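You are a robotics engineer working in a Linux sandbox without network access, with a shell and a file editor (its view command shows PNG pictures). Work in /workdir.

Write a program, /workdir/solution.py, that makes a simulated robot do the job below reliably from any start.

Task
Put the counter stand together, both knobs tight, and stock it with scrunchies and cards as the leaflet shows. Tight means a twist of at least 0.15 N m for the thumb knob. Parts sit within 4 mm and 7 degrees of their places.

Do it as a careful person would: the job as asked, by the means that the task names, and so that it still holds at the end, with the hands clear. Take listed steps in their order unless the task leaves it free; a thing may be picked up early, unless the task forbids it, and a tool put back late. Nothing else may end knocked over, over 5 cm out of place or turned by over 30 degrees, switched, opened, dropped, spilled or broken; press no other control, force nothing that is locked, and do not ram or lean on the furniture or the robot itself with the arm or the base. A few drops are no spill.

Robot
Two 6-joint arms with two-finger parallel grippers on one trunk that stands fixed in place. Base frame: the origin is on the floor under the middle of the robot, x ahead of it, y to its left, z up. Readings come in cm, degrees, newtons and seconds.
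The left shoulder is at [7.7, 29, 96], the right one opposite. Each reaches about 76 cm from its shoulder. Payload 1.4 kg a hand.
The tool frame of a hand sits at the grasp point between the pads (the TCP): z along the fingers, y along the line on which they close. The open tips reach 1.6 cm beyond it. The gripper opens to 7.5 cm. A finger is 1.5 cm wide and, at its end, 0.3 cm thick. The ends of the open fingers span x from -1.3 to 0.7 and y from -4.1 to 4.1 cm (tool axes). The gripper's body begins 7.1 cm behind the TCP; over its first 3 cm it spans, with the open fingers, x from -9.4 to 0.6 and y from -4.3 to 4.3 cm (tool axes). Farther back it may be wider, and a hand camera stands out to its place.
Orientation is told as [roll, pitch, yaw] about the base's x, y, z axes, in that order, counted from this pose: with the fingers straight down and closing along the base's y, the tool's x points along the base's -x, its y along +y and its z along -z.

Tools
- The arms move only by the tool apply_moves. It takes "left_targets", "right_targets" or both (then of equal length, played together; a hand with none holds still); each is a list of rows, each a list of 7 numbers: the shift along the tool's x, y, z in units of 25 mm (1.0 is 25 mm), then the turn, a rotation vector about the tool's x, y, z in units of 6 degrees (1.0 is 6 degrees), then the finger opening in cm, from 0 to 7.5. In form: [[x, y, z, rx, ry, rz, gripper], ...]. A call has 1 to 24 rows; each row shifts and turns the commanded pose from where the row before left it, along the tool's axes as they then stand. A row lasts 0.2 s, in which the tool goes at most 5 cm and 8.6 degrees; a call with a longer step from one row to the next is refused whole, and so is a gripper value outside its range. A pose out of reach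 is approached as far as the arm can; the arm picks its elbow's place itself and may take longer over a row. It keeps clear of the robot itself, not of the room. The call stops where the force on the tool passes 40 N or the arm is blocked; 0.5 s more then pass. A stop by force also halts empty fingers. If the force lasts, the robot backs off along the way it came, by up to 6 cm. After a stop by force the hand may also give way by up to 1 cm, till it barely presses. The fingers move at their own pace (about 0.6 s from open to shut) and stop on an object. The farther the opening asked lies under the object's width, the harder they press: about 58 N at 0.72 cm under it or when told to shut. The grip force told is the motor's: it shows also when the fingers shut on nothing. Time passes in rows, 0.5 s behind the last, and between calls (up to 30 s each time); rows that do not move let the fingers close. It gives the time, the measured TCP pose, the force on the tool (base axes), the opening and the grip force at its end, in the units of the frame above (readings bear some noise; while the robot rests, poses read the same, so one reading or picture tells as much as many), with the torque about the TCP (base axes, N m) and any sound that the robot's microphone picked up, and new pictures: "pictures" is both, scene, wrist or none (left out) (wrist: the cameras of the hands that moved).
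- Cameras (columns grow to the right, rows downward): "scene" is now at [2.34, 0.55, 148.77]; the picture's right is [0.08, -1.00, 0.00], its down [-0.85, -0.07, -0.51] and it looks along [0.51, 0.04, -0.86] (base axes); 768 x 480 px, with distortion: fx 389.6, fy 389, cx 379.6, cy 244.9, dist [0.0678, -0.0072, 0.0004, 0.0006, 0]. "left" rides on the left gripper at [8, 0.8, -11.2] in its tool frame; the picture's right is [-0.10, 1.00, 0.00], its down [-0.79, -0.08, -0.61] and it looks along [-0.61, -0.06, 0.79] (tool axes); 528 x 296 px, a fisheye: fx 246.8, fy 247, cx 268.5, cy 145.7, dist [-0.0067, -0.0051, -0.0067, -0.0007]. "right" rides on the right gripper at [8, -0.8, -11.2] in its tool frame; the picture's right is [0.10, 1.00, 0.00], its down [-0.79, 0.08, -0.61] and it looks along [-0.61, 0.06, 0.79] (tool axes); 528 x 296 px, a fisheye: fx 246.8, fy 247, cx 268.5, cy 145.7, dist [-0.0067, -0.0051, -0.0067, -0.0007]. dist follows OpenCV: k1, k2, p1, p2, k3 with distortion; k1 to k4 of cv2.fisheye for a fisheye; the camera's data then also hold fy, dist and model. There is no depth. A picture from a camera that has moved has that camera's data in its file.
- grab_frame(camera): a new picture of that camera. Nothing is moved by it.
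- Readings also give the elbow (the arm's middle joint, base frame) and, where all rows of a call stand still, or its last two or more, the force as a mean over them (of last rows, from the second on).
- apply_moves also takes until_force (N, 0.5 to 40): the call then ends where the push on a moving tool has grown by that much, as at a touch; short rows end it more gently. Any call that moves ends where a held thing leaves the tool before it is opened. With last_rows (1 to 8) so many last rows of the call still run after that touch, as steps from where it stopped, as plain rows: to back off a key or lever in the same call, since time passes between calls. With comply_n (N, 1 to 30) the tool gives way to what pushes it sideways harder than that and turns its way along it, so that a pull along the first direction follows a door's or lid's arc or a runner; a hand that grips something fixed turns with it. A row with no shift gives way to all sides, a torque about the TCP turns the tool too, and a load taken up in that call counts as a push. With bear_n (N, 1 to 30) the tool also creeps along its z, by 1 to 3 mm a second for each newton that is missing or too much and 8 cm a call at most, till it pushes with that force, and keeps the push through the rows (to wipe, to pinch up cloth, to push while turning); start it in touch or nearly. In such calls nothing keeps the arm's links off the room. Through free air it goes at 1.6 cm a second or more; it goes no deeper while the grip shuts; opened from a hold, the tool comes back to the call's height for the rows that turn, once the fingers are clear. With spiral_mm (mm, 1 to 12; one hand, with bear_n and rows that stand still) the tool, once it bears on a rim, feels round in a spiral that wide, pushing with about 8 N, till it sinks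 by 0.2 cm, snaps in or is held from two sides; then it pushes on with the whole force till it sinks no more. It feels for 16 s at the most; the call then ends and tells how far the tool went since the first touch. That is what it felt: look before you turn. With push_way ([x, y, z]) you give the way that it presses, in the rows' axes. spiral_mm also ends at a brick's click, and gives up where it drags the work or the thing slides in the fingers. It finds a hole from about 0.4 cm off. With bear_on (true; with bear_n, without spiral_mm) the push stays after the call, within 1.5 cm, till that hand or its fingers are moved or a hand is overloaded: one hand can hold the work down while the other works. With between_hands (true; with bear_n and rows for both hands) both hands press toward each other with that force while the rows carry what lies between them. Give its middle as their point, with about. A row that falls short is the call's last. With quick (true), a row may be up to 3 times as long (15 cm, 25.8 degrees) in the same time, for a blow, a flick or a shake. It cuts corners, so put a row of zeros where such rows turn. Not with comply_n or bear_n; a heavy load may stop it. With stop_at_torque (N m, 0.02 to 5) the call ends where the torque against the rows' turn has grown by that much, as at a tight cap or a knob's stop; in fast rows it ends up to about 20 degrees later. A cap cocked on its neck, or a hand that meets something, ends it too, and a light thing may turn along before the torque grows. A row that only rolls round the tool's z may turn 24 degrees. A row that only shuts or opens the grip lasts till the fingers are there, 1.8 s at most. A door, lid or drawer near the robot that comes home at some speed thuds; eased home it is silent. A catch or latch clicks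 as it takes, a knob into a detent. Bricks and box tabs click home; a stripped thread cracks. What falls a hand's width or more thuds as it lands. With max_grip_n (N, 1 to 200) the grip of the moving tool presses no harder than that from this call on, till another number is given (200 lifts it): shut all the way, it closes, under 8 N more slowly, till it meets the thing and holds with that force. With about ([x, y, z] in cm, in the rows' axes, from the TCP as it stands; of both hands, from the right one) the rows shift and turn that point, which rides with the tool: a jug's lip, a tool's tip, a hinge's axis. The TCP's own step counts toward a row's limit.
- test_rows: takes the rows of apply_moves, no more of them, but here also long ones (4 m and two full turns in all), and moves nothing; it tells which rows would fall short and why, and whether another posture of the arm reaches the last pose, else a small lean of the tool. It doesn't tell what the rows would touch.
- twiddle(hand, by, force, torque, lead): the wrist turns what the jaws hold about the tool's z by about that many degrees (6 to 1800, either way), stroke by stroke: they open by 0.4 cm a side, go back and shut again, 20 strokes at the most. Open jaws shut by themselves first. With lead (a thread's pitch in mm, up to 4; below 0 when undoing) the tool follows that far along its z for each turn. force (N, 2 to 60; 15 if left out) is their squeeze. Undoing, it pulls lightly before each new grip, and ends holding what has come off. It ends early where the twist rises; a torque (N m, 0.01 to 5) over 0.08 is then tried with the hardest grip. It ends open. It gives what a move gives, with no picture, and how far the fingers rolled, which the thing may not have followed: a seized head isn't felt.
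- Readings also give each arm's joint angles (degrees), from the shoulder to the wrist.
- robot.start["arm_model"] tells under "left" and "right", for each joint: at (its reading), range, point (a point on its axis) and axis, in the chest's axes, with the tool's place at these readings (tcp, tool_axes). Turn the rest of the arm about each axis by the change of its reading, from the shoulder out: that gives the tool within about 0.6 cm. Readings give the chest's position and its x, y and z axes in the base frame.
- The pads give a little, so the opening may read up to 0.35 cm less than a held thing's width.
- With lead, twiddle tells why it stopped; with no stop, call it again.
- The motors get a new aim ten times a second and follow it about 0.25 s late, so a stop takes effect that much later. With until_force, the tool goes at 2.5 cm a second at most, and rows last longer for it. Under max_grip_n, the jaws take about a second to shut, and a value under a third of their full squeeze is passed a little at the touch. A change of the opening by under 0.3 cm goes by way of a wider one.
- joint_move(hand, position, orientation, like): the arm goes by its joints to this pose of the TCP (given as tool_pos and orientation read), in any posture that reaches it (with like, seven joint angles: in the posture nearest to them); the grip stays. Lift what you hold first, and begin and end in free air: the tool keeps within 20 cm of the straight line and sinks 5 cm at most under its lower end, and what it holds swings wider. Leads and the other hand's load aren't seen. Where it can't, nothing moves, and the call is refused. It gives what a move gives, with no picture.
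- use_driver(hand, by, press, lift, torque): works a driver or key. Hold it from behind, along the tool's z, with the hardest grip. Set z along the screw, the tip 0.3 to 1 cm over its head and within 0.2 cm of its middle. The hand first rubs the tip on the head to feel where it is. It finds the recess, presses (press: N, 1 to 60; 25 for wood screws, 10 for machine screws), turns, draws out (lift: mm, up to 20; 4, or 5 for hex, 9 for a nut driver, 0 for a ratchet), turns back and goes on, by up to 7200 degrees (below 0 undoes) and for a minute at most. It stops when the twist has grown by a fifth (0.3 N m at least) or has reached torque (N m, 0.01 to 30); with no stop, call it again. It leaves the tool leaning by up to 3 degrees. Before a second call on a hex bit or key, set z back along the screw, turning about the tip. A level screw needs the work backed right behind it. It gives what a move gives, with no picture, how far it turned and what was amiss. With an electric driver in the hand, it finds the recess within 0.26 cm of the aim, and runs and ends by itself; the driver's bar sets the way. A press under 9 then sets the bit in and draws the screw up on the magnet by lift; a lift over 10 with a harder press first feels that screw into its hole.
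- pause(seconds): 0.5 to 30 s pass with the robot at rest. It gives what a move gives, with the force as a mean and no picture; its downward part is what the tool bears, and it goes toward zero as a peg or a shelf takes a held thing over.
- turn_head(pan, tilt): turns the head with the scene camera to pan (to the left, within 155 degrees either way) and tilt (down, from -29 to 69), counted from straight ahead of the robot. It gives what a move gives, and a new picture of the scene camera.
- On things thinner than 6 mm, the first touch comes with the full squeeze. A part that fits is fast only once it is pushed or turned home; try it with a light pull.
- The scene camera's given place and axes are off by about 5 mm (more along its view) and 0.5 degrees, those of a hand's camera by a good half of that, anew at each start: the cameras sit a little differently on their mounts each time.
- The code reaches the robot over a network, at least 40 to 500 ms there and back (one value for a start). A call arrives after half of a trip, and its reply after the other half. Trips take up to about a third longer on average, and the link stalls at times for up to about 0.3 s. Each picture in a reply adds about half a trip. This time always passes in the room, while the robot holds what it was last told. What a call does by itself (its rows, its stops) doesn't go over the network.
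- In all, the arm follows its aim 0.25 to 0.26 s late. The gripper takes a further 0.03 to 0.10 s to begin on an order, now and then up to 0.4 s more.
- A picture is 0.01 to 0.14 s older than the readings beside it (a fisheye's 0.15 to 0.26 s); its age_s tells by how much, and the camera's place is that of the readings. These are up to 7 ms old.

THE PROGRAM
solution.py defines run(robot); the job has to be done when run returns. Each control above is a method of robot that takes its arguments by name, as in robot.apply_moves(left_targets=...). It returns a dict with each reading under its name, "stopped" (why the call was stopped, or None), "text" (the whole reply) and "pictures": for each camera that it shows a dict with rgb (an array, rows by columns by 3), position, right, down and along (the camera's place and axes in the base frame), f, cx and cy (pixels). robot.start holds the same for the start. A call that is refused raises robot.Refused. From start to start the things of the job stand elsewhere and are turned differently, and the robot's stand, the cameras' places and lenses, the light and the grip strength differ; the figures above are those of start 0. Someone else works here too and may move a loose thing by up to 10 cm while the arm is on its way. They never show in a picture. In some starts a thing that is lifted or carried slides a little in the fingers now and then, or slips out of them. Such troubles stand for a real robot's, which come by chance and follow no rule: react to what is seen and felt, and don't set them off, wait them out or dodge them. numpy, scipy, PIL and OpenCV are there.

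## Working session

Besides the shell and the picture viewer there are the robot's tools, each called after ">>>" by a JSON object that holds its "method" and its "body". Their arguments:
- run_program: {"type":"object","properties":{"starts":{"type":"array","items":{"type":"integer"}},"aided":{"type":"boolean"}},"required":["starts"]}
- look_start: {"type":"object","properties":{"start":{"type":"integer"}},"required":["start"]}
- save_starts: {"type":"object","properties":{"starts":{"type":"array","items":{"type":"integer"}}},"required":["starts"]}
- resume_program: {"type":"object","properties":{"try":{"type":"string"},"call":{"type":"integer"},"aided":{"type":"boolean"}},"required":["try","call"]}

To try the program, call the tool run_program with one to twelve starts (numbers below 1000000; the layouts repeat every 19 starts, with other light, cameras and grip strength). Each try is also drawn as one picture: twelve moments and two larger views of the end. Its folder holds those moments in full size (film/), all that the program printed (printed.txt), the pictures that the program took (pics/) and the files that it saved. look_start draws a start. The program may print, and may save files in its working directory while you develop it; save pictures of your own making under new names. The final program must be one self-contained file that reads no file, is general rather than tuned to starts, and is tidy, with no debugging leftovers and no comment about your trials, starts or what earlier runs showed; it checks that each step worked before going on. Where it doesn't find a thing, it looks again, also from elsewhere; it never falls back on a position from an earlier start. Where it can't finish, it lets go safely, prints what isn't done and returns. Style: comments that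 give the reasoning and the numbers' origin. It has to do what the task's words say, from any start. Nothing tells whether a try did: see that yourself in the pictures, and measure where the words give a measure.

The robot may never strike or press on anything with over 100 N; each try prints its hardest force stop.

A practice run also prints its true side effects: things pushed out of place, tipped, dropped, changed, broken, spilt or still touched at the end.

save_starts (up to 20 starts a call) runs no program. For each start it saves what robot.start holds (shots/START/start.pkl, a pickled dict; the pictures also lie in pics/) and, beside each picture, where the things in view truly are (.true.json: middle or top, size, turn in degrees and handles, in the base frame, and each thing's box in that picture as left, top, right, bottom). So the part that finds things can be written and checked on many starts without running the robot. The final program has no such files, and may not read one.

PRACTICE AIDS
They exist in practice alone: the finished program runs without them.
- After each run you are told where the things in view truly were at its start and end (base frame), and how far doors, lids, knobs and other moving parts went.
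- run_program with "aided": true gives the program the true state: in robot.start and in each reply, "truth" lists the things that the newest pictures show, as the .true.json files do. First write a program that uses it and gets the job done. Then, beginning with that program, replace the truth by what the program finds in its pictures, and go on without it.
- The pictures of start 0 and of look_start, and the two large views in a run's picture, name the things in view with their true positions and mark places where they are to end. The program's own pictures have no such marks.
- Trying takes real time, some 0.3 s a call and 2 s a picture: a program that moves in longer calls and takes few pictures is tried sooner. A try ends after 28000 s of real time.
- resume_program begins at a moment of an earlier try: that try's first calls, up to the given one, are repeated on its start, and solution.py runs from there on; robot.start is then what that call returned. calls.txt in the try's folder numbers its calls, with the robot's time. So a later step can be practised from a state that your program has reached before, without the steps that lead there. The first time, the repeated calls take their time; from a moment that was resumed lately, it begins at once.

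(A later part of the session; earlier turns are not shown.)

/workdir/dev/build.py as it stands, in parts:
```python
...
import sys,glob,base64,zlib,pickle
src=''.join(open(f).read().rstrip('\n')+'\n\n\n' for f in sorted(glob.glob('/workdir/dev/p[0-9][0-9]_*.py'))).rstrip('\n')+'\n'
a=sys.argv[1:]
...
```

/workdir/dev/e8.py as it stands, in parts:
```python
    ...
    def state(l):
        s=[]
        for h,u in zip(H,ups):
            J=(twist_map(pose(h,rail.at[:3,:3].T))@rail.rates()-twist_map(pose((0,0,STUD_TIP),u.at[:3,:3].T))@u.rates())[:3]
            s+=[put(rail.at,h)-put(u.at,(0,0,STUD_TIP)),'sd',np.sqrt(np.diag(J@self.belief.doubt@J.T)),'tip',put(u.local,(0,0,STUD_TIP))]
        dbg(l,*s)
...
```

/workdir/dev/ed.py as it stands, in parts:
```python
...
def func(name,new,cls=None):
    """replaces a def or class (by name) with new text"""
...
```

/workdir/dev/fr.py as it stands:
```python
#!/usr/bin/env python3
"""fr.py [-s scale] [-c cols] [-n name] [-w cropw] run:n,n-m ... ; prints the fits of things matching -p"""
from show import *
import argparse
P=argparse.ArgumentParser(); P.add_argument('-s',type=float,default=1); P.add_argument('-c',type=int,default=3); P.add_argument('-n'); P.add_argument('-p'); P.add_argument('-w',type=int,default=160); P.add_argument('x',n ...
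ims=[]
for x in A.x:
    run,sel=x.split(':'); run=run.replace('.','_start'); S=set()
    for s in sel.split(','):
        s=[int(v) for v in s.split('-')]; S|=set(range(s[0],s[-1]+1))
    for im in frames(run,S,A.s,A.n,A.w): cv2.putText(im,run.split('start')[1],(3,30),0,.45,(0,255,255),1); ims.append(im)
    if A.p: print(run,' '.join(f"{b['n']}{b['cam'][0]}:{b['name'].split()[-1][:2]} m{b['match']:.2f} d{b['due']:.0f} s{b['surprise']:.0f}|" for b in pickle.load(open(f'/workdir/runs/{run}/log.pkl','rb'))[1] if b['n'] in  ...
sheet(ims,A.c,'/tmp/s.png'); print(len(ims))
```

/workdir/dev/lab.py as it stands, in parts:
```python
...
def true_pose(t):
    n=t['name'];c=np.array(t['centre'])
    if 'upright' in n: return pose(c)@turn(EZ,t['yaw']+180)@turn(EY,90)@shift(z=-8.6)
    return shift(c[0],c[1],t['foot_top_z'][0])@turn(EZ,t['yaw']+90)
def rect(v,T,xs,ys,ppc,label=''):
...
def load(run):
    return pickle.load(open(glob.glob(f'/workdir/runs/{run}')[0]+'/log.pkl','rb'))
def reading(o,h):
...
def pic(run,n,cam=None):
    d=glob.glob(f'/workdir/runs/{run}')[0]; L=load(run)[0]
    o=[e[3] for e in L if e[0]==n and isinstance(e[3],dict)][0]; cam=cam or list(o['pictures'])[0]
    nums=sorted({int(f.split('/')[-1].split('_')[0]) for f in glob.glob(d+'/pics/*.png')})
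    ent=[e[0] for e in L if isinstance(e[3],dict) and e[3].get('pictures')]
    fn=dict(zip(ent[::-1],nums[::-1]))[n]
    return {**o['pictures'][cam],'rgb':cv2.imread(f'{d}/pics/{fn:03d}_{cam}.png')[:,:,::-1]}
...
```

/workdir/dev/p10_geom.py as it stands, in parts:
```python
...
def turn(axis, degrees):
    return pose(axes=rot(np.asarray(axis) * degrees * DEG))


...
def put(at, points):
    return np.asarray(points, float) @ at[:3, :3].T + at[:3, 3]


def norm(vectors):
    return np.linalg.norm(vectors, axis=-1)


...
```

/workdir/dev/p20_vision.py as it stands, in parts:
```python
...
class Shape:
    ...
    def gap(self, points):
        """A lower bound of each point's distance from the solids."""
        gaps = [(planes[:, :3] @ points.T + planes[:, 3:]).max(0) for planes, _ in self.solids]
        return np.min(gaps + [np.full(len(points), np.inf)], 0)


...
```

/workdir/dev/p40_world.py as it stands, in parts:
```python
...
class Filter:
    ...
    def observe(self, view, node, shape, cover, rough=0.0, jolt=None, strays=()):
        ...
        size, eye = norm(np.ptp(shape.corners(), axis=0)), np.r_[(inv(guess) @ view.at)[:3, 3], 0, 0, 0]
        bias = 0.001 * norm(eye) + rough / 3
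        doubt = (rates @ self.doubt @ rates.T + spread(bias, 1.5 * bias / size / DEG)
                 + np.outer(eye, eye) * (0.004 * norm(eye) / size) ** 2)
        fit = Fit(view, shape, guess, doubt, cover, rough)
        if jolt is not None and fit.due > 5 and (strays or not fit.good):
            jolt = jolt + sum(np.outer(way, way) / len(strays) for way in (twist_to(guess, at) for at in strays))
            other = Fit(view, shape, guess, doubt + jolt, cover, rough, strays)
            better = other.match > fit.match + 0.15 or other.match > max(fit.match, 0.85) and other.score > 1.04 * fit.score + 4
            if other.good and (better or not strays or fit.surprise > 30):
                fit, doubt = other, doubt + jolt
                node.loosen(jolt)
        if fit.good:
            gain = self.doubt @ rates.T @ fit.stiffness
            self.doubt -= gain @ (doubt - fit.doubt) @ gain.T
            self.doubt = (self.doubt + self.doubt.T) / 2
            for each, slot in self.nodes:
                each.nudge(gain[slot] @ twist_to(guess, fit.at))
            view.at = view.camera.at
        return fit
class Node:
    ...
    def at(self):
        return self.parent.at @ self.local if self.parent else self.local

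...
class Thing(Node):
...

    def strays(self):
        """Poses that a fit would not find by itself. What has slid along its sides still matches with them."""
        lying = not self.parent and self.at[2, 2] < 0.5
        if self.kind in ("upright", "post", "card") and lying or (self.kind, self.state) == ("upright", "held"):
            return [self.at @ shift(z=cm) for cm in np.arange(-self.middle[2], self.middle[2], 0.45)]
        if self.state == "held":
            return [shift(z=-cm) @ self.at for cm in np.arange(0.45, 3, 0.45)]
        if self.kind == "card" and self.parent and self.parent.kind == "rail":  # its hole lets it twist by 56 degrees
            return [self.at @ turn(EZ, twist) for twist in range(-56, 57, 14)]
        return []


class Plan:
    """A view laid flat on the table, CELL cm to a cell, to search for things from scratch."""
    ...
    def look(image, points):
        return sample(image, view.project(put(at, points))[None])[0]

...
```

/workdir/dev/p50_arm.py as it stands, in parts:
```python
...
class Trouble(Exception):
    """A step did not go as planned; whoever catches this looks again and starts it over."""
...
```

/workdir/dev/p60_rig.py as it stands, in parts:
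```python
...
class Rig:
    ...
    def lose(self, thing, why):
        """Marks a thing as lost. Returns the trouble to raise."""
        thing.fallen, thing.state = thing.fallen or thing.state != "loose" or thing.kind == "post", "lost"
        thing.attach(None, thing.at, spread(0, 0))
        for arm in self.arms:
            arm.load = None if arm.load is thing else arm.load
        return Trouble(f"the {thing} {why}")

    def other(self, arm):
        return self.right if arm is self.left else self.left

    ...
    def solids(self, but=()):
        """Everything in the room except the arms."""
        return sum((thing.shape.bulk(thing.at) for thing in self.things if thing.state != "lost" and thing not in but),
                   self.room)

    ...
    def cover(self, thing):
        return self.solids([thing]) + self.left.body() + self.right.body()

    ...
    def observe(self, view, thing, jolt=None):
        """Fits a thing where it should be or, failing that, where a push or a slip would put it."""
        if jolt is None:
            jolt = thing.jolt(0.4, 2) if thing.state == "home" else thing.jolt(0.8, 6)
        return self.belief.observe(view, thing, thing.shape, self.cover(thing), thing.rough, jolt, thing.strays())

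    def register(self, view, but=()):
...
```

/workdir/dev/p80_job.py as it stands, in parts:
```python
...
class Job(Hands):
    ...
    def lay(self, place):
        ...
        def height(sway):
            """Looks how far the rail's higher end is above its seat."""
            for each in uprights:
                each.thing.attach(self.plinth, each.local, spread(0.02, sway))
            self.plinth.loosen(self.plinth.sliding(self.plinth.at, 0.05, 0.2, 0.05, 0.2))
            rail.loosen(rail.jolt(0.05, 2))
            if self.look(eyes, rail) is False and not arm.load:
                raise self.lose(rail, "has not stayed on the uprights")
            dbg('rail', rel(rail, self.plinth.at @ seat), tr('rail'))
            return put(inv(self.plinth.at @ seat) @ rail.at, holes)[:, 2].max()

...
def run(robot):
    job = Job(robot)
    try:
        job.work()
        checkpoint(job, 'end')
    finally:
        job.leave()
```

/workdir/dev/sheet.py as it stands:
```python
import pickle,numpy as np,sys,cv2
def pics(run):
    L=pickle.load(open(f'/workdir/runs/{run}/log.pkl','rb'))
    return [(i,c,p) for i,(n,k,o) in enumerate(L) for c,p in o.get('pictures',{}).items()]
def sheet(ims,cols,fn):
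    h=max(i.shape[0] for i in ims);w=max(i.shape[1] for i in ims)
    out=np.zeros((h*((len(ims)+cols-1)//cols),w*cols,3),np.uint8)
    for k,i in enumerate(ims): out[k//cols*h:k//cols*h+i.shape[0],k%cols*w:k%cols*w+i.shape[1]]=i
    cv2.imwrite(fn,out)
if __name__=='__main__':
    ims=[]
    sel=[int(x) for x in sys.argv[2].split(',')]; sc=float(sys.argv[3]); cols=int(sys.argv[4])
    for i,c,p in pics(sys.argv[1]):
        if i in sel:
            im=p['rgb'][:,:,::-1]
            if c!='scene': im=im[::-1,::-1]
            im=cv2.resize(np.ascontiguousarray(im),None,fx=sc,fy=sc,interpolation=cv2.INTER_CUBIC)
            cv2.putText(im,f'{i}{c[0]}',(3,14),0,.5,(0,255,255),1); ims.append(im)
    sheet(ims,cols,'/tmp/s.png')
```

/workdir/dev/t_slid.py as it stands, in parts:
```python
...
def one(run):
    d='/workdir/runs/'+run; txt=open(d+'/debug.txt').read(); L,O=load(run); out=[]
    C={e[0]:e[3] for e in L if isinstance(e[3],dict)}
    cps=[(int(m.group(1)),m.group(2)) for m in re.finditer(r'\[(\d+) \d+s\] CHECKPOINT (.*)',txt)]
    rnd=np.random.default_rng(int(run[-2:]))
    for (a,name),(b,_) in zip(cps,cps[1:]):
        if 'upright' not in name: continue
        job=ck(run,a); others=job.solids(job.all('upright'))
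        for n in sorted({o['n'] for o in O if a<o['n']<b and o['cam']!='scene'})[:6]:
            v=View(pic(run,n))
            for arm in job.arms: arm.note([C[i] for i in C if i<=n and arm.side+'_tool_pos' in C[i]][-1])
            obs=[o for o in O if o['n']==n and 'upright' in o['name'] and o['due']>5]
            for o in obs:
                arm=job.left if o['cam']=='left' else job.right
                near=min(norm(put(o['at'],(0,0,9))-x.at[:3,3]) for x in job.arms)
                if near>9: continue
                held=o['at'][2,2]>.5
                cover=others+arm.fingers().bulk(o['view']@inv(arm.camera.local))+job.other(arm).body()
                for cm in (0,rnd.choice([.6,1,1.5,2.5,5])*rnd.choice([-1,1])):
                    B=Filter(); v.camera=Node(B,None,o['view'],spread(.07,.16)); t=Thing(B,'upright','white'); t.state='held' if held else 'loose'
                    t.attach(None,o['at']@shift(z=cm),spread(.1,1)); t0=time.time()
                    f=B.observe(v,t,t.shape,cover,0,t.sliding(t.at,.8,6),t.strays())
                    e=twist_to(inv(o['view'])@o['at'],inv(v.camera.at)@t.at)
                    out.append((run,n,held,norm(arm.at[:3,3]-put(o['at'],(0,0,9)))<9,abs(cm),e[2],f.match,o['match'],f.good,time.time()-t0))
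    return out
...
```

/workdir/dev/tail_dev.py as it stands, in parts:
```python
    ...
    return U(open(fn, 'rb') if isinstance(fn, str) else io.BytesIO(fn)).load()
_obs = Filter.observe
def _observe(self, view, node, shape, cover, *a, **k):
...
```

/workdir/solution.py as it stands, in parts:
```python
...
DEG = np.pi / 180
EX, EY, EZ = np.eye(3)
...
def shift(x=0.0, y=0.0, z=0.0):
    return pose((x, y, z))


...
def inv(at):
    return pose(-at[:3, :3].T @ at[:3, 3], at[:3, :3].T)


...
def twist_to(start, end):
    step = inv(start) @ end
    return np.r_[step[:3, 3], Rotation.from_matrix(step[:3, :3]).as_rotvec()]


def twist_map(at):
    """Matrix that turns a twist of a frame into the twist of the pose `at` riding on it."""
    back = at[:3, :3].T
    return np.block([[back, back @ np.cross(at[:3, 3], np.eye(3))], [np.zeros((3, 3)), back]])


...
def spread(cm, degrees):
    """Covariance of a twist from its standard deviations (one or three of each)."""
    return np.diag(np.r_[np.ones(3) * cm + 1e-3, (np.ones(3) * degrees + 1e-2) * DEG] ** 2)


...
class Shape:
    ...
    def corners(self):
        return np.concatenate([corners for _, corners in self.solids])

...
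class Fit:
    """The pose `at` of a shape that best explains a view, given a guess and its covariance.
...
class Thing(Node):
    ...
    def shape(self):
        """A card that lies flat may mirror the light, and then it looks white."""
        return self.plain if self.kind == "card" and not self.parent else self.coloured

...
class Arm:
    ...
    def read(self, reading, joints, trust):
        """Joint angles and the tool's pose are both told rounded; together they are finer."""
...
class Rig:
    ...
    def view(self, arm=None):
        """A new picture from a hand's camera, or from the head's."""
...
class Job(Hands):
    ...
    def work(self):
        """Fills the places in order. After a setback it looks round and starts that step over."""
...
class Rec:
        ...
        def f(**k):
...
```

View /tmp/s.png

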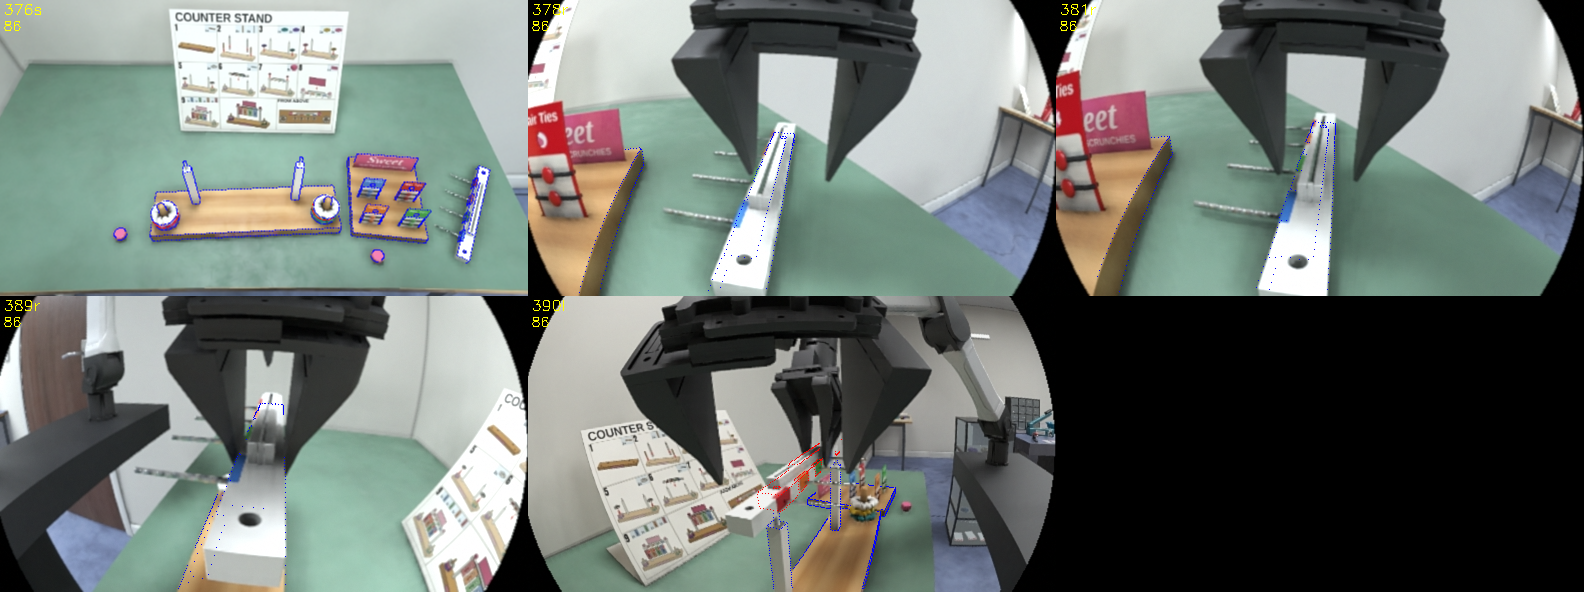

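```bash
cd /workdir/dev; cat t_slid.py; cat p30_parts.py; cat > t_moved.py <<'E'
from lab import *
import collections
for d in sorted(glob.glob('/workdir/runs/0[34]*')):
    try: L,O=pickle.load(open(d+'/log.pkl','rb'))
    except Exception: continue
    prev=None; out=[]
    for n,name,k,o in L:
        if isinstance(o,dict) and o.get('truth'):
            T=o['truth']
            if prev:
                for t in T:
                    c=np.array(t['centre']); same=[p for p in prev if p['name']==t['name']]; now=[p for p in T if p['name']==t['name']]
                    if len(same)!=len(now): continue
                    p=min(same,key=lambda p:norm(c-p['centre'])); dd=c-p['centre']
                    hands=min(norm(c-o[h+'_tool_pos']) for h in ('left','right'))
                    if 1<norm(dd)<11 and abs(dd[2])<0.15 and abs(t['yaw']-p['yaw'])<1.5 and o['left_grip_force']<3 and o['right_grip_force']<3 and t['foot_top_z'][0]<74.5: out.append(f"{n}:{t['name'].split()[-1]}:{norm(dd):.1f}")
            prev=T
    if out: print(d[-11:].replace('_start','.'),' '.join(out),end=' | ')
E
python3 t_moved.py
```

```text
from lab import *
import re,collections,copy
from multiprocessing import Pool
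def one(run):
    d='/workdir/runs/'+run; txt=open(d+'/debug.txt').read(); L,O=load(run); out=[]
    C={e[0]:e[3] for e in L if isinstance(e[3],dict)}
    cps=[(int(m.group(1)),m.group(2)) for m in re.finditer(r'\[(\d+) \d+s\] CHECKPOINT (.*)',txt)]
    rnd=np.random.default_rng(int(run[-2:]))
    for (a,name),(b,_) in zip(cps,cps[1:]):
        if 'upright' not in name: continue
        job=ck(run,a); others=job.solids(job.all('upright'))
        for n in sorted({o['n'] for o in O if a<o['n']<b and o['cam']!='scene'})[:6]:
            v=View(pic(run,n))
            for arm in job.arms: arm.note([C[i] for i in C if i<=n and arm.side+'_tool_pos' in C[i]][-1])
            obs=[o for o in O if o['n']==n and 'upright' in o['name'] and o['due']>5]
            for o in obs:
                arm=job.left if o['cam']=='left' else job.right
                near=min(norm(put(o['at'],(0,0,9))-x.at[:3,3]) for x in job.arms)
                if near>9: continue
                held=o['at'][2,2]>.5
                cover=others+arm.fingers().bulk(o['view']@inv(arm.camera.local))+job.other(arm).body()
                for cm in (0,rnd.choice([.6,1,1.5,2.5,5])*rnd.choice([-1,1])):
                    B=Filter(); v.camera=Node(B,None,o['view'],spread(.07,.16)); t=Thing(B,'upright','white'); t.state='held' if held else 'loose'
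                    t.attach(None,o['at']@shift(z=cm),spread(.1,1)); t0=time.time()
                    f=B.observe(v,t,t.shape,cover,0,t.sliding(t.at,.8,6),t.strays())
                    e=twist_to(inv(o['view'])@o['at'],inv(v.camera.at)@t.at)
                    out.append((run,n,held,norm(arm.at[:3,3]-put(o['at'],(0,0,9)))<9,abs(cm),e[2],f.match,o['match'],f.good,time.time()-t0))
    return out
if __name__=='__main__':
    runs=[d.split('/')[-1] for d in sorted(sum((glob.glob('/workdir/runs/'+p) for p in sys.argv[1:]),[]))]
    R=sum(Pool(2).map(one,runs),[]); G=collections.defaultdict(list)
    for r in R:
        G[r[2:5]].append(r)
        if r[4]==0 and abs(r[5])>.25: print('jump',r[0],r[1],r[2],r[3],np.array(r[5:8]))
    for k,v in sorted(G.items()): print(np.array(k,float),len(v),'wrong&good',sum(abs(r[5])>.35 and r[8] for r in v),'bad',sum(not r[8] for r in v),'t %.2f'%np.mean([r[9] for r in v]))
# ---------------------------------------------------------------- the kit
# Sizes are measured on pictures of the parts. A part's origin is the middle of its
# underside as it stands in the finished stand, x to the back, y to the left, z up.

TABLE = 74.0
PLINTH_TOP, SOCKET_DEPTH = 2.6, 1.8
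UPRIGHT_LENGTH, STUD_TIP, POST_LENGTH = 14.8, 17.2, 8.8
STUD = STUD_TIP - UPRIGHT_LENGTH
RAIL_TOP, RIDGE_TOP, SLOT_FLOOR = 1.6, 2.7, 1.7
HOOK_TIP, HOOK_HEIGHT = -6.6, 0.8
CARD_HEIGHT, CARD_HOLE, CARD_PLAY = 8.5, 6.45, 0.3  # the play is the hole's radius less the hook's
SQUARE_SOCKET, ROUND_SOCKET = (2.8, 11.5), (-1.8, 17.6)  # those on the left; the right ones mirror them
RAIL_SEAT = shift(SQUARE_SOCKET[0], 0, PLINTH_TOP - SOCKET_DEPTH + UPRIGHT_LENGTH)

# From the leaflet: which hook takes which card, and the scrunchies on the left (1) and
# the right (-1) post from the bottom up.
HOOKS = {"red": 7.8, "orange": 2.6, "green": -2.6, "blue": -7.8}
STACKS = {1: ("purple", "pink", "white"), -1: ("teal", "yellow", "white")}

# The rack that the cards come in; they lean back 3 degrees in their slots.
CARD_SLOTS = [shift(x, y, 0.6) @ turn(EY, 3) for x in (-7.75, -1.15) for y in (-4.2, 4.2)]
HEADER_SLOT = shift(7.55, 0, 0.6) @ turn(EY, 3)
FRONT = turn(EY, -90)  # stands a flat drawing up on a part's front, its x upward


def rectangle(xs, ys, z=0.0):
    return [(xs[0], ys[0], z), (xs[1], ys[0], z), (xs[1], ys[1], z), (xs[0], ys[1], z)]


def plinth_shape(colour):
    shape = box(colour, (-5.5, 5.5), (-21, 21), (0, PLINTH_TOP))
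    for side in (-1, 1):
        shape += mark("dark", ring(1.15, PLINTH_TOP, 4) + (SQUARE_SOCKET[0], side * SQUARE_SOCKET[1], 0))
        shape += mark("dark", ring(0.81, PLINTH_TOP) + (ROUND_SOCKET[0], side * ROUND_SOCKET[1], 0))
    return shape


def upright_shape(colour):
    return (box(colour, (-0.77, 0.77), (-0.77, 0.77), (0, UPRIGHT_LENGTH))
            + turned("any", (0.28, UPRIGHT_LENGTH), (0.28, STUD_TIP)))


def rail_shape(colour):
    shape = box(colour, (-1.19, 1.19), (-13.08, 13.08), (0, RAIL_TOP))
    x, y, _ = shape.pieces[:, 0].T
    bare = (x > -1) | (abs(y[:, None] - list(HOOKS.values())).min(1) > 1.4)  # edges that no label covers
    shape = Shape(shape.pieces[bare], shape.colours[bare], shape.solids)
    shape += box(colour, (-0.6, 0.6), (-7.3, 7.3), (1, RIDGE_TOP))
    for side in (-1, 1):
        shape += mark("dark", ring(0.35, RAIL_TOP, 12) + (0, side * SQUARE_SOCKET[1], 0))
    for label, y in HOOKS.items():
        shape += mark(label, rectangle((-1.25, -0.78), (y - 1.39, y + 1.39), RAIL_TOP))
        shape += mark(label, rectangle((0.2, RAIL_TOP), (y - 1.39, y + 1.39), 1.25)).placed(FRONT)
        shape += box(None, (HOOK_TIP, -1.2), (y - 0.2, y + 0.2), (HOOK_HEIGHT - 0.2, HOOK_HEIGHT + 0.2))
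    return shape


def knob_shape(colour):
    return turned(colour, (1.23, 0.6), (1.23, 1.75), (1.12, 1.9)) + turned(colour, (0.6, 0), (0.6, 0.7))


def card_shape(colour):
    face = mark("any", ring(0.5, 0.1) + (CARD_HOLE, 0, 0)) + mark("any", rectangle((0.3, 5.5), (-1.95, 1.95), 0.1))
    return box(colour, (-0.1, 0.1), (-2.2, 2.2), (0, CARD_HEIGHT)) + face.placed(FRONT)


def rest(tip_over=0, lift=0.0):
    """A way to lie on the table: tipped over backwards by so many degrees."""
    return shift(z=lift) @ turn(EY, tip_over)


# For each kind: its shape from its colour, and its ways to lie.
KINDS = {
    "plinth": (plinth_shape, [rest()]),
    "rack": (lambda colour: box(colour, (-10.38, 10.38), (-7.95, 7.95), (0, 1.8)), [rest()]),
    "rail": (rail_shape, [rest()]),
    "upright": (upright_shape, [rest(90, 0.8)]),
    "post": (lambda colour: turned(colour, (0.79, 0), (0.79, 8.25), (0.5, 8.7)), [rest(), rest(90, 0.8)]),
    "scrunchie": (lambda colour: turned(colour, (2.2, 0), (2.7, 0.45), (2.7, 0.95), (2.2, 1.4)), [rest()]),
    "knob": (knob_shape, [rest(), rest(90, 1.2), rest(50, 0.5)]),
    "header": (lambda colour: box(colour, (-0.1, 0.1), (-7, 7), (0, 6)), [rest(90, 0.1)]),
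    "card": (card_shape, [rest(90, 0.4)]),  # its two faces are alike; it lies on its hair ties
}

Traceback (most recent call last):
  File "/workdir/dev/t_moved.py", line 15, in <module>
    hands=min(norm(c-o[h+'_tool_pos']) for h in ('left','right'))
  File "/workdir/dev/t_moved.py", line 15, in <genexpr>
    hands=min(norm(c-o[h+'_tool_pos']) for h in ('left','right'))
                     ~^^^^^^^^^^^^^^^
KeyError: 'left_tool_pos'
```

```bash
cd /workdir/dev; sed -i "s/if isinstance(o,dict) and o.get('truth'):/if isinstance(o,dict) and o.get('truth') and 'left_tool_pos' in o:/" t_moved.py; python3 t_moved.py
```

```text
038.35 324:scrunchie:6.0 | 038.40 80:rail:6.4 | 038.41 261:scrunchie:2.0 | 038.42 86:rail:8.2 | 040.46 202:scrunchie:6.9 | 046.69 274:scrunchie:8.7 | 048.67 484:rail:1.4 | 048.79 220:scrunchie:1.1 | 048.81 218:scrunchie:6.8 | 048.86 377:rail:7.0 | 
```

```bash
cd /workdir/dev; ./fr.py -s 0.75 -c 4 -p rail 048.67:170-234 | cut -c1-900
```

```text
048_start67 170s:ra m0.64 d131 s3| 171s:ra m0.42 d120 s4| 173l:ra m0.33 d288 s17| 175l:ra m0.64 d260 s15| 179r:ra m0.03 d101 s0| 180r:ra m0.02 d100 s0| 181s:ra m0.74 d25 s1| 184r:ra m0.37 d108 s3| 185r:ra m0.36 d107 s3| 186s:ra m0.83 d19 s0| 194s:ra m0.69 d134 s4| 195s:ra m0.69 d136 s2| 197l:ra m0.33 d302 s3| 199l:ra m0.58 d196 s2| 202l:ra m0.39 d140 s24| 203l:ra m0.37 d140 s23| 204s:ra m0.67 d67 s1| 207l:ra m0.28 d135 s27| 208l:ra m0.29 d135 s26| 209s:ra m0.62 d56 s1| 217s:ra m0.69 d139 s3| 218s:ra m0.69 d139 s2| 220l:ra m0.36 d352 s3| 223l:ra m0.77 d229 s2| 225l:ra m0.29 d142 s4| 226l:ra m0.29 d141 s4| 227s:ra m0.74 d83 s2| 232l:ra m0.12 d152 s4| 233l:ra m0.11 d151 s5| 234s:ra m0.64 d83 s2|
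30
```

View /tmp/s.png

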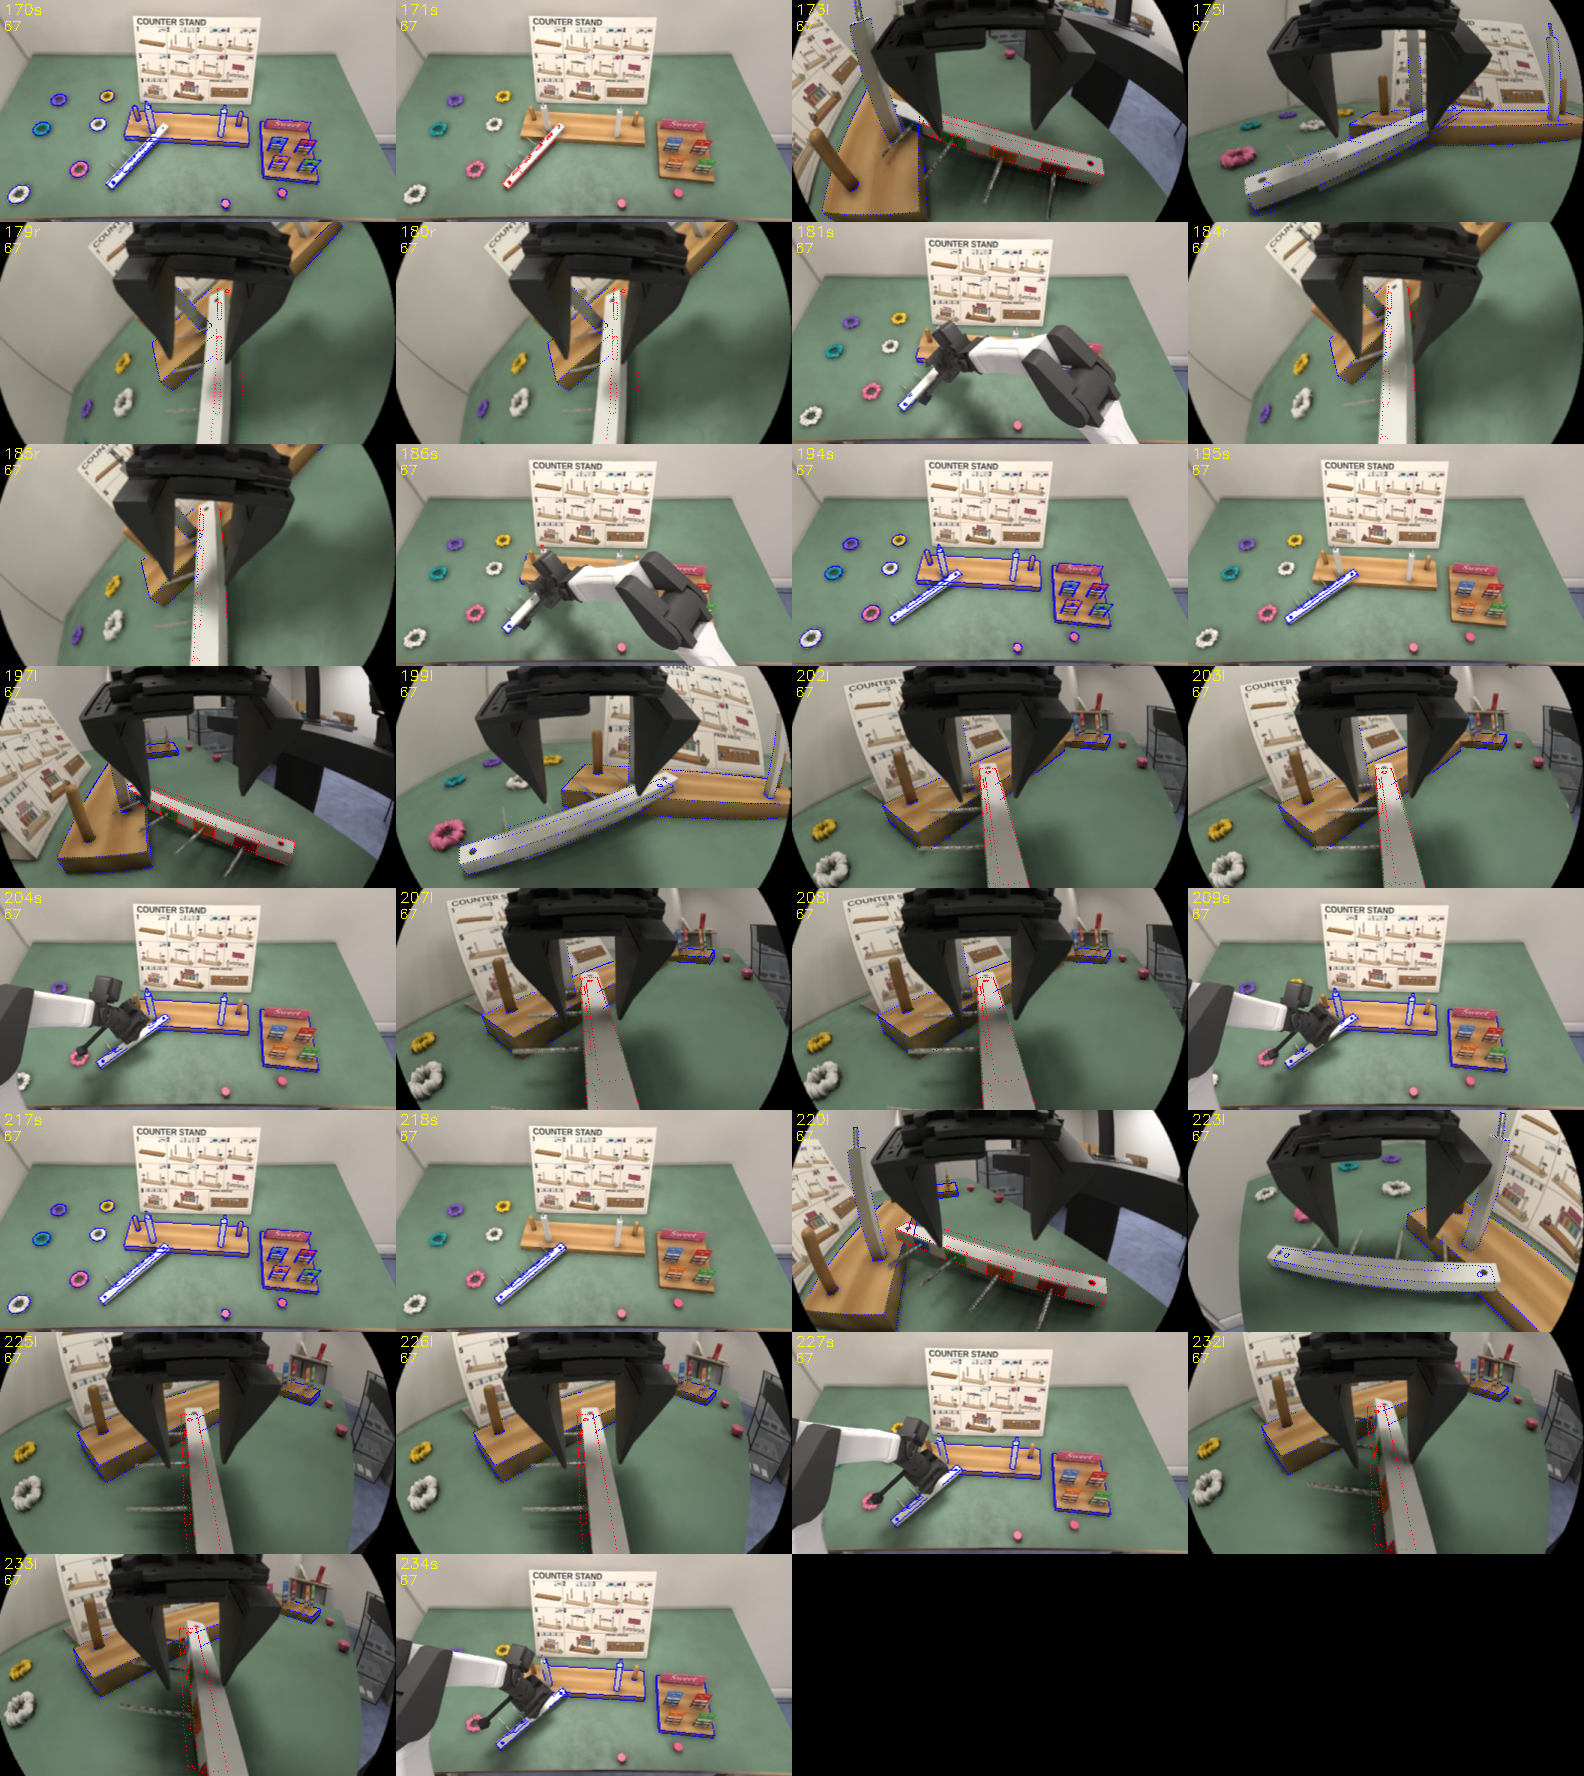

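```bash
cd /workdir/dev; cat > replay.py <<'E'
"""Runs a try's own solution.py on its logged replies. side(ns) may patch it first."""
import pickle,glob,cv2,os,io,contextlib,numpy as np
class Done(BaseException): pass
class Bot:
    class Refused(Exception): pass
    def __init__(s,run,last=10**9):
        s.d='/workdir/runs/'+run; s.L=pickle.load(open(s.d+'/log.pkl','rb'))[0]; s.i=0; s.last=last
        nums=sorted({int(f.split('/')[-1].split('_')[0]) for f in glob.glob(s.d+'/pics/*.png')})
        ent=[e[0] for e in s.L if isinstance(e[3],dict) and e[3].get('pictures')]
        s.fn=dict(zip(ent[::-1],nums[::-1])); s.start=s.reply('start')
    def reply(s,name):
        if s.i>=len(s.L): raise Done('end')
        n,nm,k,o=s.L[s.i]; s.i+=1
        if nm!=name or n>s.last: raise Done(f'diverged {n} {nm} {name}')
        if not isinstance(o,dict): raise s.Refused(o)
        if o.get('pictures'): o={**o,'pictures':{c:{**p,'rgb':cv2.imread(f'{s.d}/pics/{s.fn[n]:03d}_{c}.png')[:,:,::-1].copy()} for c,p in o['pictures'].items()}}
        return o
    def __getattr__(s,name): return lambda **k: s.reply(name)
def replay(run,side=None,last=10**9):
    ns={'__name__':'sol'}; exec(compile(open(f'/workdir/runs/{run}/solution.py').read(),'sol','exec'),ns)
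    ns['DEV']['dir']=None; ns['dbg']=lambda *a:None
    if side: side(ns)
    bot=Bot(run,last); why='returned'
    try:
        with contextlib.redirect_stdout(io.StringIO()):
            job=ns['JOB']=ns['Job'](ns['Rec'](bot)); job.work()
    except Done as e: why=str(e)
    return ns,why,bot
E
cat > t_stray.py <<'E'
from replay import *
import sys,time
from multiprocessing import Pool
def one(run):
    out=[]; rnd=np.random.default_rng(1)
    def side(ns):
        globals().update({k:ns[k] for k in 'twist_map inv norm spread DEG Fit twist_to shift turn EZ Thing'.split()})
        obs=ns['_obs']
        def observe(self,view,node,shape,cover,rough=0.0,jolt=None,starts=()):
            if isinstance(node,Thing) and jolt is not None:
                view.at,guess=view.camera.at,node.at
                rates=node.rates()-twist_map(inv(view.at)@guess)@view.camera.rates()
                size,eye=norm(np.ptp(shape.corners(),axis=0)),np.r_[(inv(guess)@view.at)[:3,3],0,0,0]
                bias=0.001*norm(eye)+rough/3
                doubt=(rates@self.doubt@rates.T+spread(bias,1.5*bias/size/DEG)+np.outer(eye,eye)*(0.004*norm(eye)/size)**2)
                def test(guess,strays,tag,cm):
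                    fit=Fit(view,shape,guess,doubt,cover,rough)
                    if fit.due>5:
                        j=jolt+sum(np.outer(w,w)/len(strays) for w in (twist_to(guess,at) for at in strays))
                        o=Fit(view,shape,guess,doubt+j,cover,rough,strays)
                        out.append(dict(run=run,n=view.n,cam=view.cam,kind=node.kind,state=node.state,tag=tag,cm=cm,dist=norm(eye),m0=fit.match,s0=fit.score,d0=fit.due,g0=fit.good,u0=fit.surprise,m1=o.match,s1=o.score,d1=o.due,g1=o.good,e0=twist_to(node.at,fit.at),e1=twist_to(node.at,o.at)))
                if node.state=='held' and node.kind not in ('upright',): test(guess,[shift(z=-cm)@guess for cm in np.arange(.45,3,.45)],'down',0)
                if node.kind=='rail' and node.state in ('held','loose') and (node.state=='held' or norm(eye)<24 or view.cam=='scene'):
                    for cm in (0,rnd.choice([.7,1.2,2,3,5.2,7,9])*rnd.choice([-1,1])):
                        g=guess@shift(y=cm); test(g,[g@shift(y=y) for y in np.arange(-10.2,10.3,.6)],'along',cm)
            return obs(self,view,node,shape,cover,rough,jolt,starts)
        ns['Filter'].observe=observe
    t=time.time(); ns,why,bot=replay(run,side); print(run,why,bot.i,len(bot.L),len(out),int(time.time()-t),flush=True)
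    pickle.dump(out,open(f'/workdir/dev/cache/stray_{run}.pkl','wb'))
if __name__=='__main__':
    os.makedirs('cache',exist_ok=True)
    Pool(2).map(one,[d.split('/')[-1] for p in sys.argv[1:] for d in sorted(glob.glob('/workdir/runs/'+p))],1)
E
OMP_NUM_THREADS=1 timeout 570 python3 t_stray.py 046_start66 046_start70
```

```text
multiprocessing.pool.RemoteTraceback: 
"""
Traceback (most recent call last):
  File "/workdir/dev/t_stray.py", line 28, in one
    t=time.time(); ns,why,bot=replay(run,side); print(run,why,bot.i,len(bot.L),len(out),int(time.time()-t),flush=True)
                              ~~~~~~^^^^^^^^^^
  File "/workdir/dev/replay.py", line 26, in replay
    job=ns['JOB']=ns['Job'](ns['Rec'](bot)); job.work()
                                             ~~~~~~~~^^
  File "sol", line 2350, in work
  File "sol", line 1751, in begin
  File "sol", line 1417, in calibrate
  File "sol", line 1326, in register
  File "sol", line 1320, in observe
  File "/workdir/dev/t_stray.py", line 25, in observe
    g=guess@shift(y=cm); test(g,[g@shift(y=y) for y in np.arange(-10.2,10.3,.6)],'along',cm)
                         ~~~~^^^^^^^^^^^^^^^^^^^^^^^^^^^^^^^^^^^^^^^^^^^^^^^^^^^^^^^^^^^^^^^
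  File "/workdir/dev/t_stray.py", line 21, in test
    out.append(dict(run=run,n=view.n,cam=view.cam,kind=node.kind,state=node.state,tag=tag,cm=cm,dist=norm(eye),m0=fit.match,s0=fit.score,d0=fit.due,g0=fit.good,u0=fit.surprise,m1=o.match,s1=o.score,d1=o.due,g1=o.good,e0=twist_to(node.at,fit.at),e1=twist_to(node.at,o.at)))
                                                                                                                               ^^^^^^^^^
AttributeError: 'Fit' object has no attribute 'score'
"""

The above exception was the direct cause of the following exception:

Traceback (most recent call last):
  File "/workdir/dev/t_stray.py", line 32, in <module>
    Pool(2).map(one,[d.split('/')[-1] for p in sys.argv[1:] for d in sorted(glob.glob('/workdir/runs/'+p))],1)
    ~~~~~~~~~~~^^^^^^^^^^^^^^^^^^^^^^^^^^^^^^^^^^^^^^^^^^^^^^^^^^^^^^^^^^^^^^^^^^^^^^^^^^^^^^^^^^^^^^^^^^^^^^^
AttributeError: 'Fit' object has no attribute 'score'
```

```bash
cd /workdir/dev; sed -i 's/s0=fit.score/s0=fit.due*(2*fit.match-1)/; s/s1=o.score/s1=o.due*(2*o.match-1)/' t_stray.py; OMP_NUM_THREADS=1 timeout 570 python3 t_stray.py 046_start66 046_start70
```

```text
046_start70 returned 928 928 100 78
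046_start66 returned 992 992 105 84
```

```bash
cd /workdir/dev; OMP_NUM_THREADS=1 timeout 1500 python3 t_stray.py '045*' '046_start6[789]' '046_start7[1-7]' > cache/stray.log 2>&1; cut -c1-60 cache/stray.log | awk '{printf "%s %s %s/%s; ",$1,$2,$3,$4}'
```

```text
Still running in the background as job /tmp/bash_jobs.1000/13860939e510 (pid 13171).
```

```bash
cd /workdir/dev; grep -vc returned cache/stray.log; cat > t_stray2.py <<'E'
import pickle,glob,numpy as np,collections
from numpy.linalg import norm
np.set_printoptions(precision=2,suppress=True,linewidth=200)
R=sum((pickle.load(open(f,'rb')) for f in sorted(glob.glob('cache/stray_*.pkl'))),[])
r1=lambda r:r['g1'] and (r['m1']>r['m0']+.15 or r['u0']>30)
r2=lambda r:r['g1'] and r['m1']>max(r['m0'],.85) and r['s1']>1.04*r['s0']+4
for k in 'post scrunchie knob rail header card'.split():
    S=[r for r in R if r['tag']=='down' and r['kind']==k]
    print(k,len(S),'rule2 jumps',sum(bool(r2(r) and not r1(r)) and norm(r['e1'][:3]-r['e0'][:3])>.4 for r in S),'rule1:',[(r['run'][1:3]+'.'+r['run'][-2:],r['n'],float(round(r['m0'],2)),float(round(r['m1'],2)),float(round(norm(r['e1'][:3]),1))) for r in S if r1(r) and norm(r['e1'][:3]-r['e0'][:3])>.4])
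S=[r for r in R if r['tag']=='along']
for grp,sel in (('scene',lambda r:r['cam']=='scene'),('near',lambda r:r['cam']!='scene' and r['state']=='loose'),('held',lambda r:r['cam']!='scene' and r['state']=='held')):
  for cm in (0,.7,1.2,2,3,5.2,7,9):
    T=[r for r in S if sel(r) and abs(r['cm'])==cm]
    if not T: continue
    row=[]
    for mg in (9,.15,.1,.06,.03):
        acc=lambda r:r['g1'] and (r['m1']>r['m0']+mg or r['u0']>30)
        row.append((sum(bool(abs(r['e1'][1])>.5 if acc(r) else r['g0'] and abs(r['e0'][1])>.5) for r in T),sum(not acc(r) and not r['g0'] for r in T)))
    print(grp,cm,len(T),'(wrong,bad)',row,'m0',np.percentile([r['m0'] for r in T],[5,50,95]),'m1',np.percentile([r['m1'] for r in T],[5,50]))
E
python3 t_stray2.py
```

```text
0
post 288 rule2 jumps 11 rule1: [('45.63', 76, 0.73, 0.95, 2.5), ('46.66', 77, 0.74, 0.93, 0.9), ('46.67', 52, 0.57, 0.79, 2.6)]
scrunchie 296 rule2 jumps 1 rule1: []
knob 202 rule2 jumps 8 rule1: [('45.57', 166, 0.76, 0.92, 0.8), ('45.64', 184, 0.5, 0.67, 0.8), ('46.66', 192, 0.47, 0.7, 1.5), ('46.75', 628, 0.0, 0.91, 0.7), ('46.77', 552, 0.74, 0.9, 0.7)]
rail 170 rule2 jumps 0 rule1: [('46.76', 147, 0.6, 0.77, 1.1)]
header 138 rule2 jumps 0 rule1: []
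card 274 rule2 jumps 0 rule1: [('45.59', 996, 0.72, 0.99, 1.7), ('46.69', 829, 0.73, 0.97, 0.5)]
scene 0 49 (wrong,bad) [(0, 1), (0, 1), (0, 1), (0, 1), (0, 1)] m0 [0.63 0.8  0.88] m1 [0.63 0.81]
scene 0.7 7 (wrong,bad) [(5, 1), (4, 1), (2, 0), (1, 0), (0, 0)] m0 [0.5  0.68 0.79] m1 [0.63 0.79]
scene 1.2 1 (wrong,bad) [(1, 0), (0, 0), (0, 0), (0, 0), (0, 0)] m0 [0.65 0.65 0.65] m1 [0.88 0.88]
scene 2 3 (wrong,bad) [(2, 1), (2, 1), (0, 1), (0, 1), (0, 1)] m0 [0.05 0.55 0.61] m1 [0.37 0.7 ]
scene 3 25 (wrong,bad) [(1, 24), (1, 0), (1, 0), (1, 0), (1, 0)] m0 [0.33 0.4  0.47] m1 [0.77 0.83]
scene 5.2 1 (wrong,bad) [(0, 1), (0, 0), (0, 0), (0, 0), (0, 0)] m0 [0.44 0.44 0.44] m1 [0.88 0.88]
scene 7 10 (wrong,bad) [(2, 8), (0, 0), (0, 0), (0, 0), (0, 0)] m0 [0.32 0.39 0.51] m1 [0.72 0.78]
scene 9 2 (wrong,bad) [(0, 2), (0, 0), (0, 0), (0, 0), (0, 0)] m0 [0.3  0.38 0.45] m1 [0.75 0.8 ]
near 0 312 (wrong,bad) [(0, 3), (3, 2), (3, 2), (3, 2), (3, 2)] m0 [0.83 0.96 1.  ] m1 [0.86 0.96]
near 0.7 89 (wrong,bad) [(67, 6), (20, 1), (8, 1), (3, 1), (2, 1)] m0 [0.48 0.76 0.99] m1 [0.86 0.96]
near 1.2 19 (wrong,bad) [(18, 1), (10, 0), (6, 0), (4, 0), (4, 0)] m0 [0.56 0.79 1.  ] m1 [0.85 0.97]
near 2 34 (wrong,bad) [(22, 12), (3, 1), (2, 1), (2, 1), (1, 1)] m0 [0.26 0.54 0.74] m1 [0.86 0.96]
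near 3 49 (wrong,bad) [(22, 27), (2, 1), (1, 1), (1, 1), (1, 1)] m0 [0.25 0.49 0.74] m1 [0.88 0.97]
near 5.2 10 (wrong,bad) [(6, 4), (3, 1), (3, 1), (2, 1), (2, 1)] m0 [0.02 0.56 0.98] m1 [0.4  0.97]
near 7 58 (wrong,bad) [(11, 47), (3, 10), (1, 10), (1, 10), (1, 10)] m0 [0.   0.36 0.67] m1 [0.   0.93]
near 9 54 (wrong,bad) [(12, 42), (1, 1), (1, 1), (1, 1), (1, 1)] m0 [0.09 0.43 0.58] m1 [0.84 0.97]
held 0 170 (wrong,bad) [(0, 0), (1, 0), (1, 0), (1, 0), (1, 0)] m0 [0.76 0.85 0.95] m1 [0.77 0.86]
held 0.7 31 (wrong,bad) [(22, 0), (9, 0), (4, 0), (1, 0), (1, 0)] m0 [0.61 0.76 0.96] m1 [0.76 0.89]
held 1.2 3 (wrong,bad) [(2, 1), (0, 0), (0, 0), (0, 0), (0, 0)] m0 [0.51 0.61 0.65] m1 [0.77 0.81]
held 2 52 (wrong,bad) [(23, 29), (1, 0), (1, 0), (1, 0), (1, 0)] m0 [0.38 0.49 0.6 ] m1 [0.78 0.85]
held 3 12 (wrong,bad) [(3, 9), (0, 0), (0, 0), (0, 0), (0, 0)] m0 [0.27 0.46 0.59] m1 [0.76 0.88]
held 5.2 4 (wrong,bad) [(1, 3), (0, 0), (0, 0), (0, 0), (0, 0)] m0 [0.24 0.38 0.52] m1 [0.76 0.79]
held 7 39 (wrong,bad) [(8, 31), (0, 0), (0, 0), (0, 0), (0, 0)] m0 [0.22 0.4  0.62] m1 [0.76 0.82]
held 9 29 (wrong,bad) [(7, 22), (0, 0), (0, 0), (0, 0), (0, 0)] m0 [0.14 0.33 0.58] m1 [0.77 0.88]
```

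```bash
cd /workdir/dev; ./E <<'E'
sub('''            better = other.match > fit.match + 0.15 or other.match > max(fit.match, 0.85) and other.score > 1.04 * fit.score + 4
''','''            better = other.match > fit.match + 0.15
            if size > 16:  # the ends of a long thing are only a small share of its outline
                better |= other.match > max(fit.match, 0.75) and other.score > 1.04 * fit.score + 4
''')
func('strays','''    def strays(self):
        """Poses that a fit would not find by itself. What has slid along its sides still matches with them."""
        held, lying = self.state == "held", not self.parent and self.at[2, 2] < 0.5
        if self.kind == "rail" and (held or not self.parent):
            return [self.at @ shift(y=cm) for cm in np.arange(-10.2, 10.3, 0.6)]
        if self.kind in ("upright", "post", "card") and lying or self.kind == "upright" and held:
            return [self.at @ shift(z=cm) for cm in np.arange(-self.middle[2], self.middle[2], 0.45)]
        if held:
            return [shift(z=-cm) @ self.at for cm in np.arange(0.45, 3, 0.45)]
        if self.kind == "card" and self.parent and self.parent.kind == "rail":  # its hole lets it twist by 56 degrees
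            return [self.at @ turn(EZ, twist) for twist in range(-56, 57, 14)]
        return []
''','Thing')
sub('''        return self.belief.observe(view, thing, thing.shape, self.cover(thing), thing.rough, jolt, thing.strays())
''','''        others = self.solids([thing])
        strays = [at for at in thing.strays() if others.gap(put(at, thing.skin)).min() > -0.5]
        return self.belief.observe(view, thing, thing.shape, self.cover(thing), thing.rough, jolt, strays)
''')
sub('''            if self.look(eyes, rail) is False and not arm.load:
                raise self.lose(rail, "has not stayed on the uprights")
''','''            if self.look(eyes, rail) is False:
                raise Trouble("the rail sits badly in the fingers") if arm.load else self.lose(rail, "has come off the uprights")
''')
E
cat > t_patch.py <<'E'
# replays old runs with the present observe rules; lists the jumps to strays
from replay import *
import sys,time,re,textwrap,ast
from multiprocessing import Pool
SRC=''.join(open(f).read() for f in sorted(glob.glob('/workdir/dev/p[0-9][0-9]_*.py'))); TREE=ast.parse(SRC)
def graft(ns,*names):
    for name in names:
        c,_,m=name.partition('.'); node=[n for n in TREE.body if getattr(n,'name','')==c][0]
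        if m: node=[n for n in node.body if getattr(n,'name','')==m][0]
        loc={}; exec(compile(ast.Module([node],[]),'new','exec'),ns,loc)
        if m: setattr(ns[c],m,loc[m])
        else: ns[c]=loc[c]
def one(run):
    out=[]
    def side(ns):
        graft(ns,'Fit','Filter.observe','Rig.observe','Thing.strays'); obs=ns['Filter'].observe; F=ns['Fit']; made=[]
        class Fit(F):
            def __init__(s,*a): F.__init__(s,*a); made.append(s)
        ns['Fit']=Fit
        def observe(self,view,node,shape,cover,rough=0.0,jolt=None,strays=()):
            made.clear(); f=obs(self,view,node,shape,cover,rough,jolt,strays)
            if strays and f is not made[0]:
                d=np.linalg.norm(ns['twist_to'](made[0].at,f.at)[:3])
                if d>.35: out.append(f"{view.n}{view.cam[0]}:{node.kind[:2]}.{node.state[0]}:{made[0].match:.2f}>{f.match:.2f}/{d:.1f}")
            return f
        ns['Filter'].observe=observe
    t=time.time(); ns,why,bot=replay(run,side); print(run.replace('_start','.'),why,int(time.time()-t),' '.join(out),flush=True)
if __name__=='__main__':
    Pool(2).map(one,[d.split('/')[-1] for p in sys.argv[1:] for d in sorted(glob.glob('/workdir/runs/'+p))],1)
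E
OMP_NUM_THREADS=1 timeout 2400 python3 t_patch.py '045*' '046*' > cache/patch.log 2>&1; cat cache/patch.log | cut -c1-400
```

```text
Still running in the background as job /tmp/bash_jobs.1000/6d58193751ec (pid 13311).
```

```bash
cd /workdir/dev; ./fr.py -s 3 -c 4 -n post -w 130 -p post 048.84:34-66 | cut -c1-1200
```

```text
048_start84 34l:po m0.93 d46 s1| 35r:po m1.00 d40 s0| 37l:po m0.97 d48 s1| 38r:po m0.98 d41 s1| 47l:po m0.82 d37 s5| 48r:po m0.97 d35 s1| 50l:po m0.87 d40 s0| 51r:po m1.00 d40 s0| 53l:po m0.94 d47 s1| 54r:po m0.98 d41 s0| 63l:po m0.89 d39 s4| 64r:po m0.97 d36 s1| 66l:po m0.90 d43 s1|
13
```

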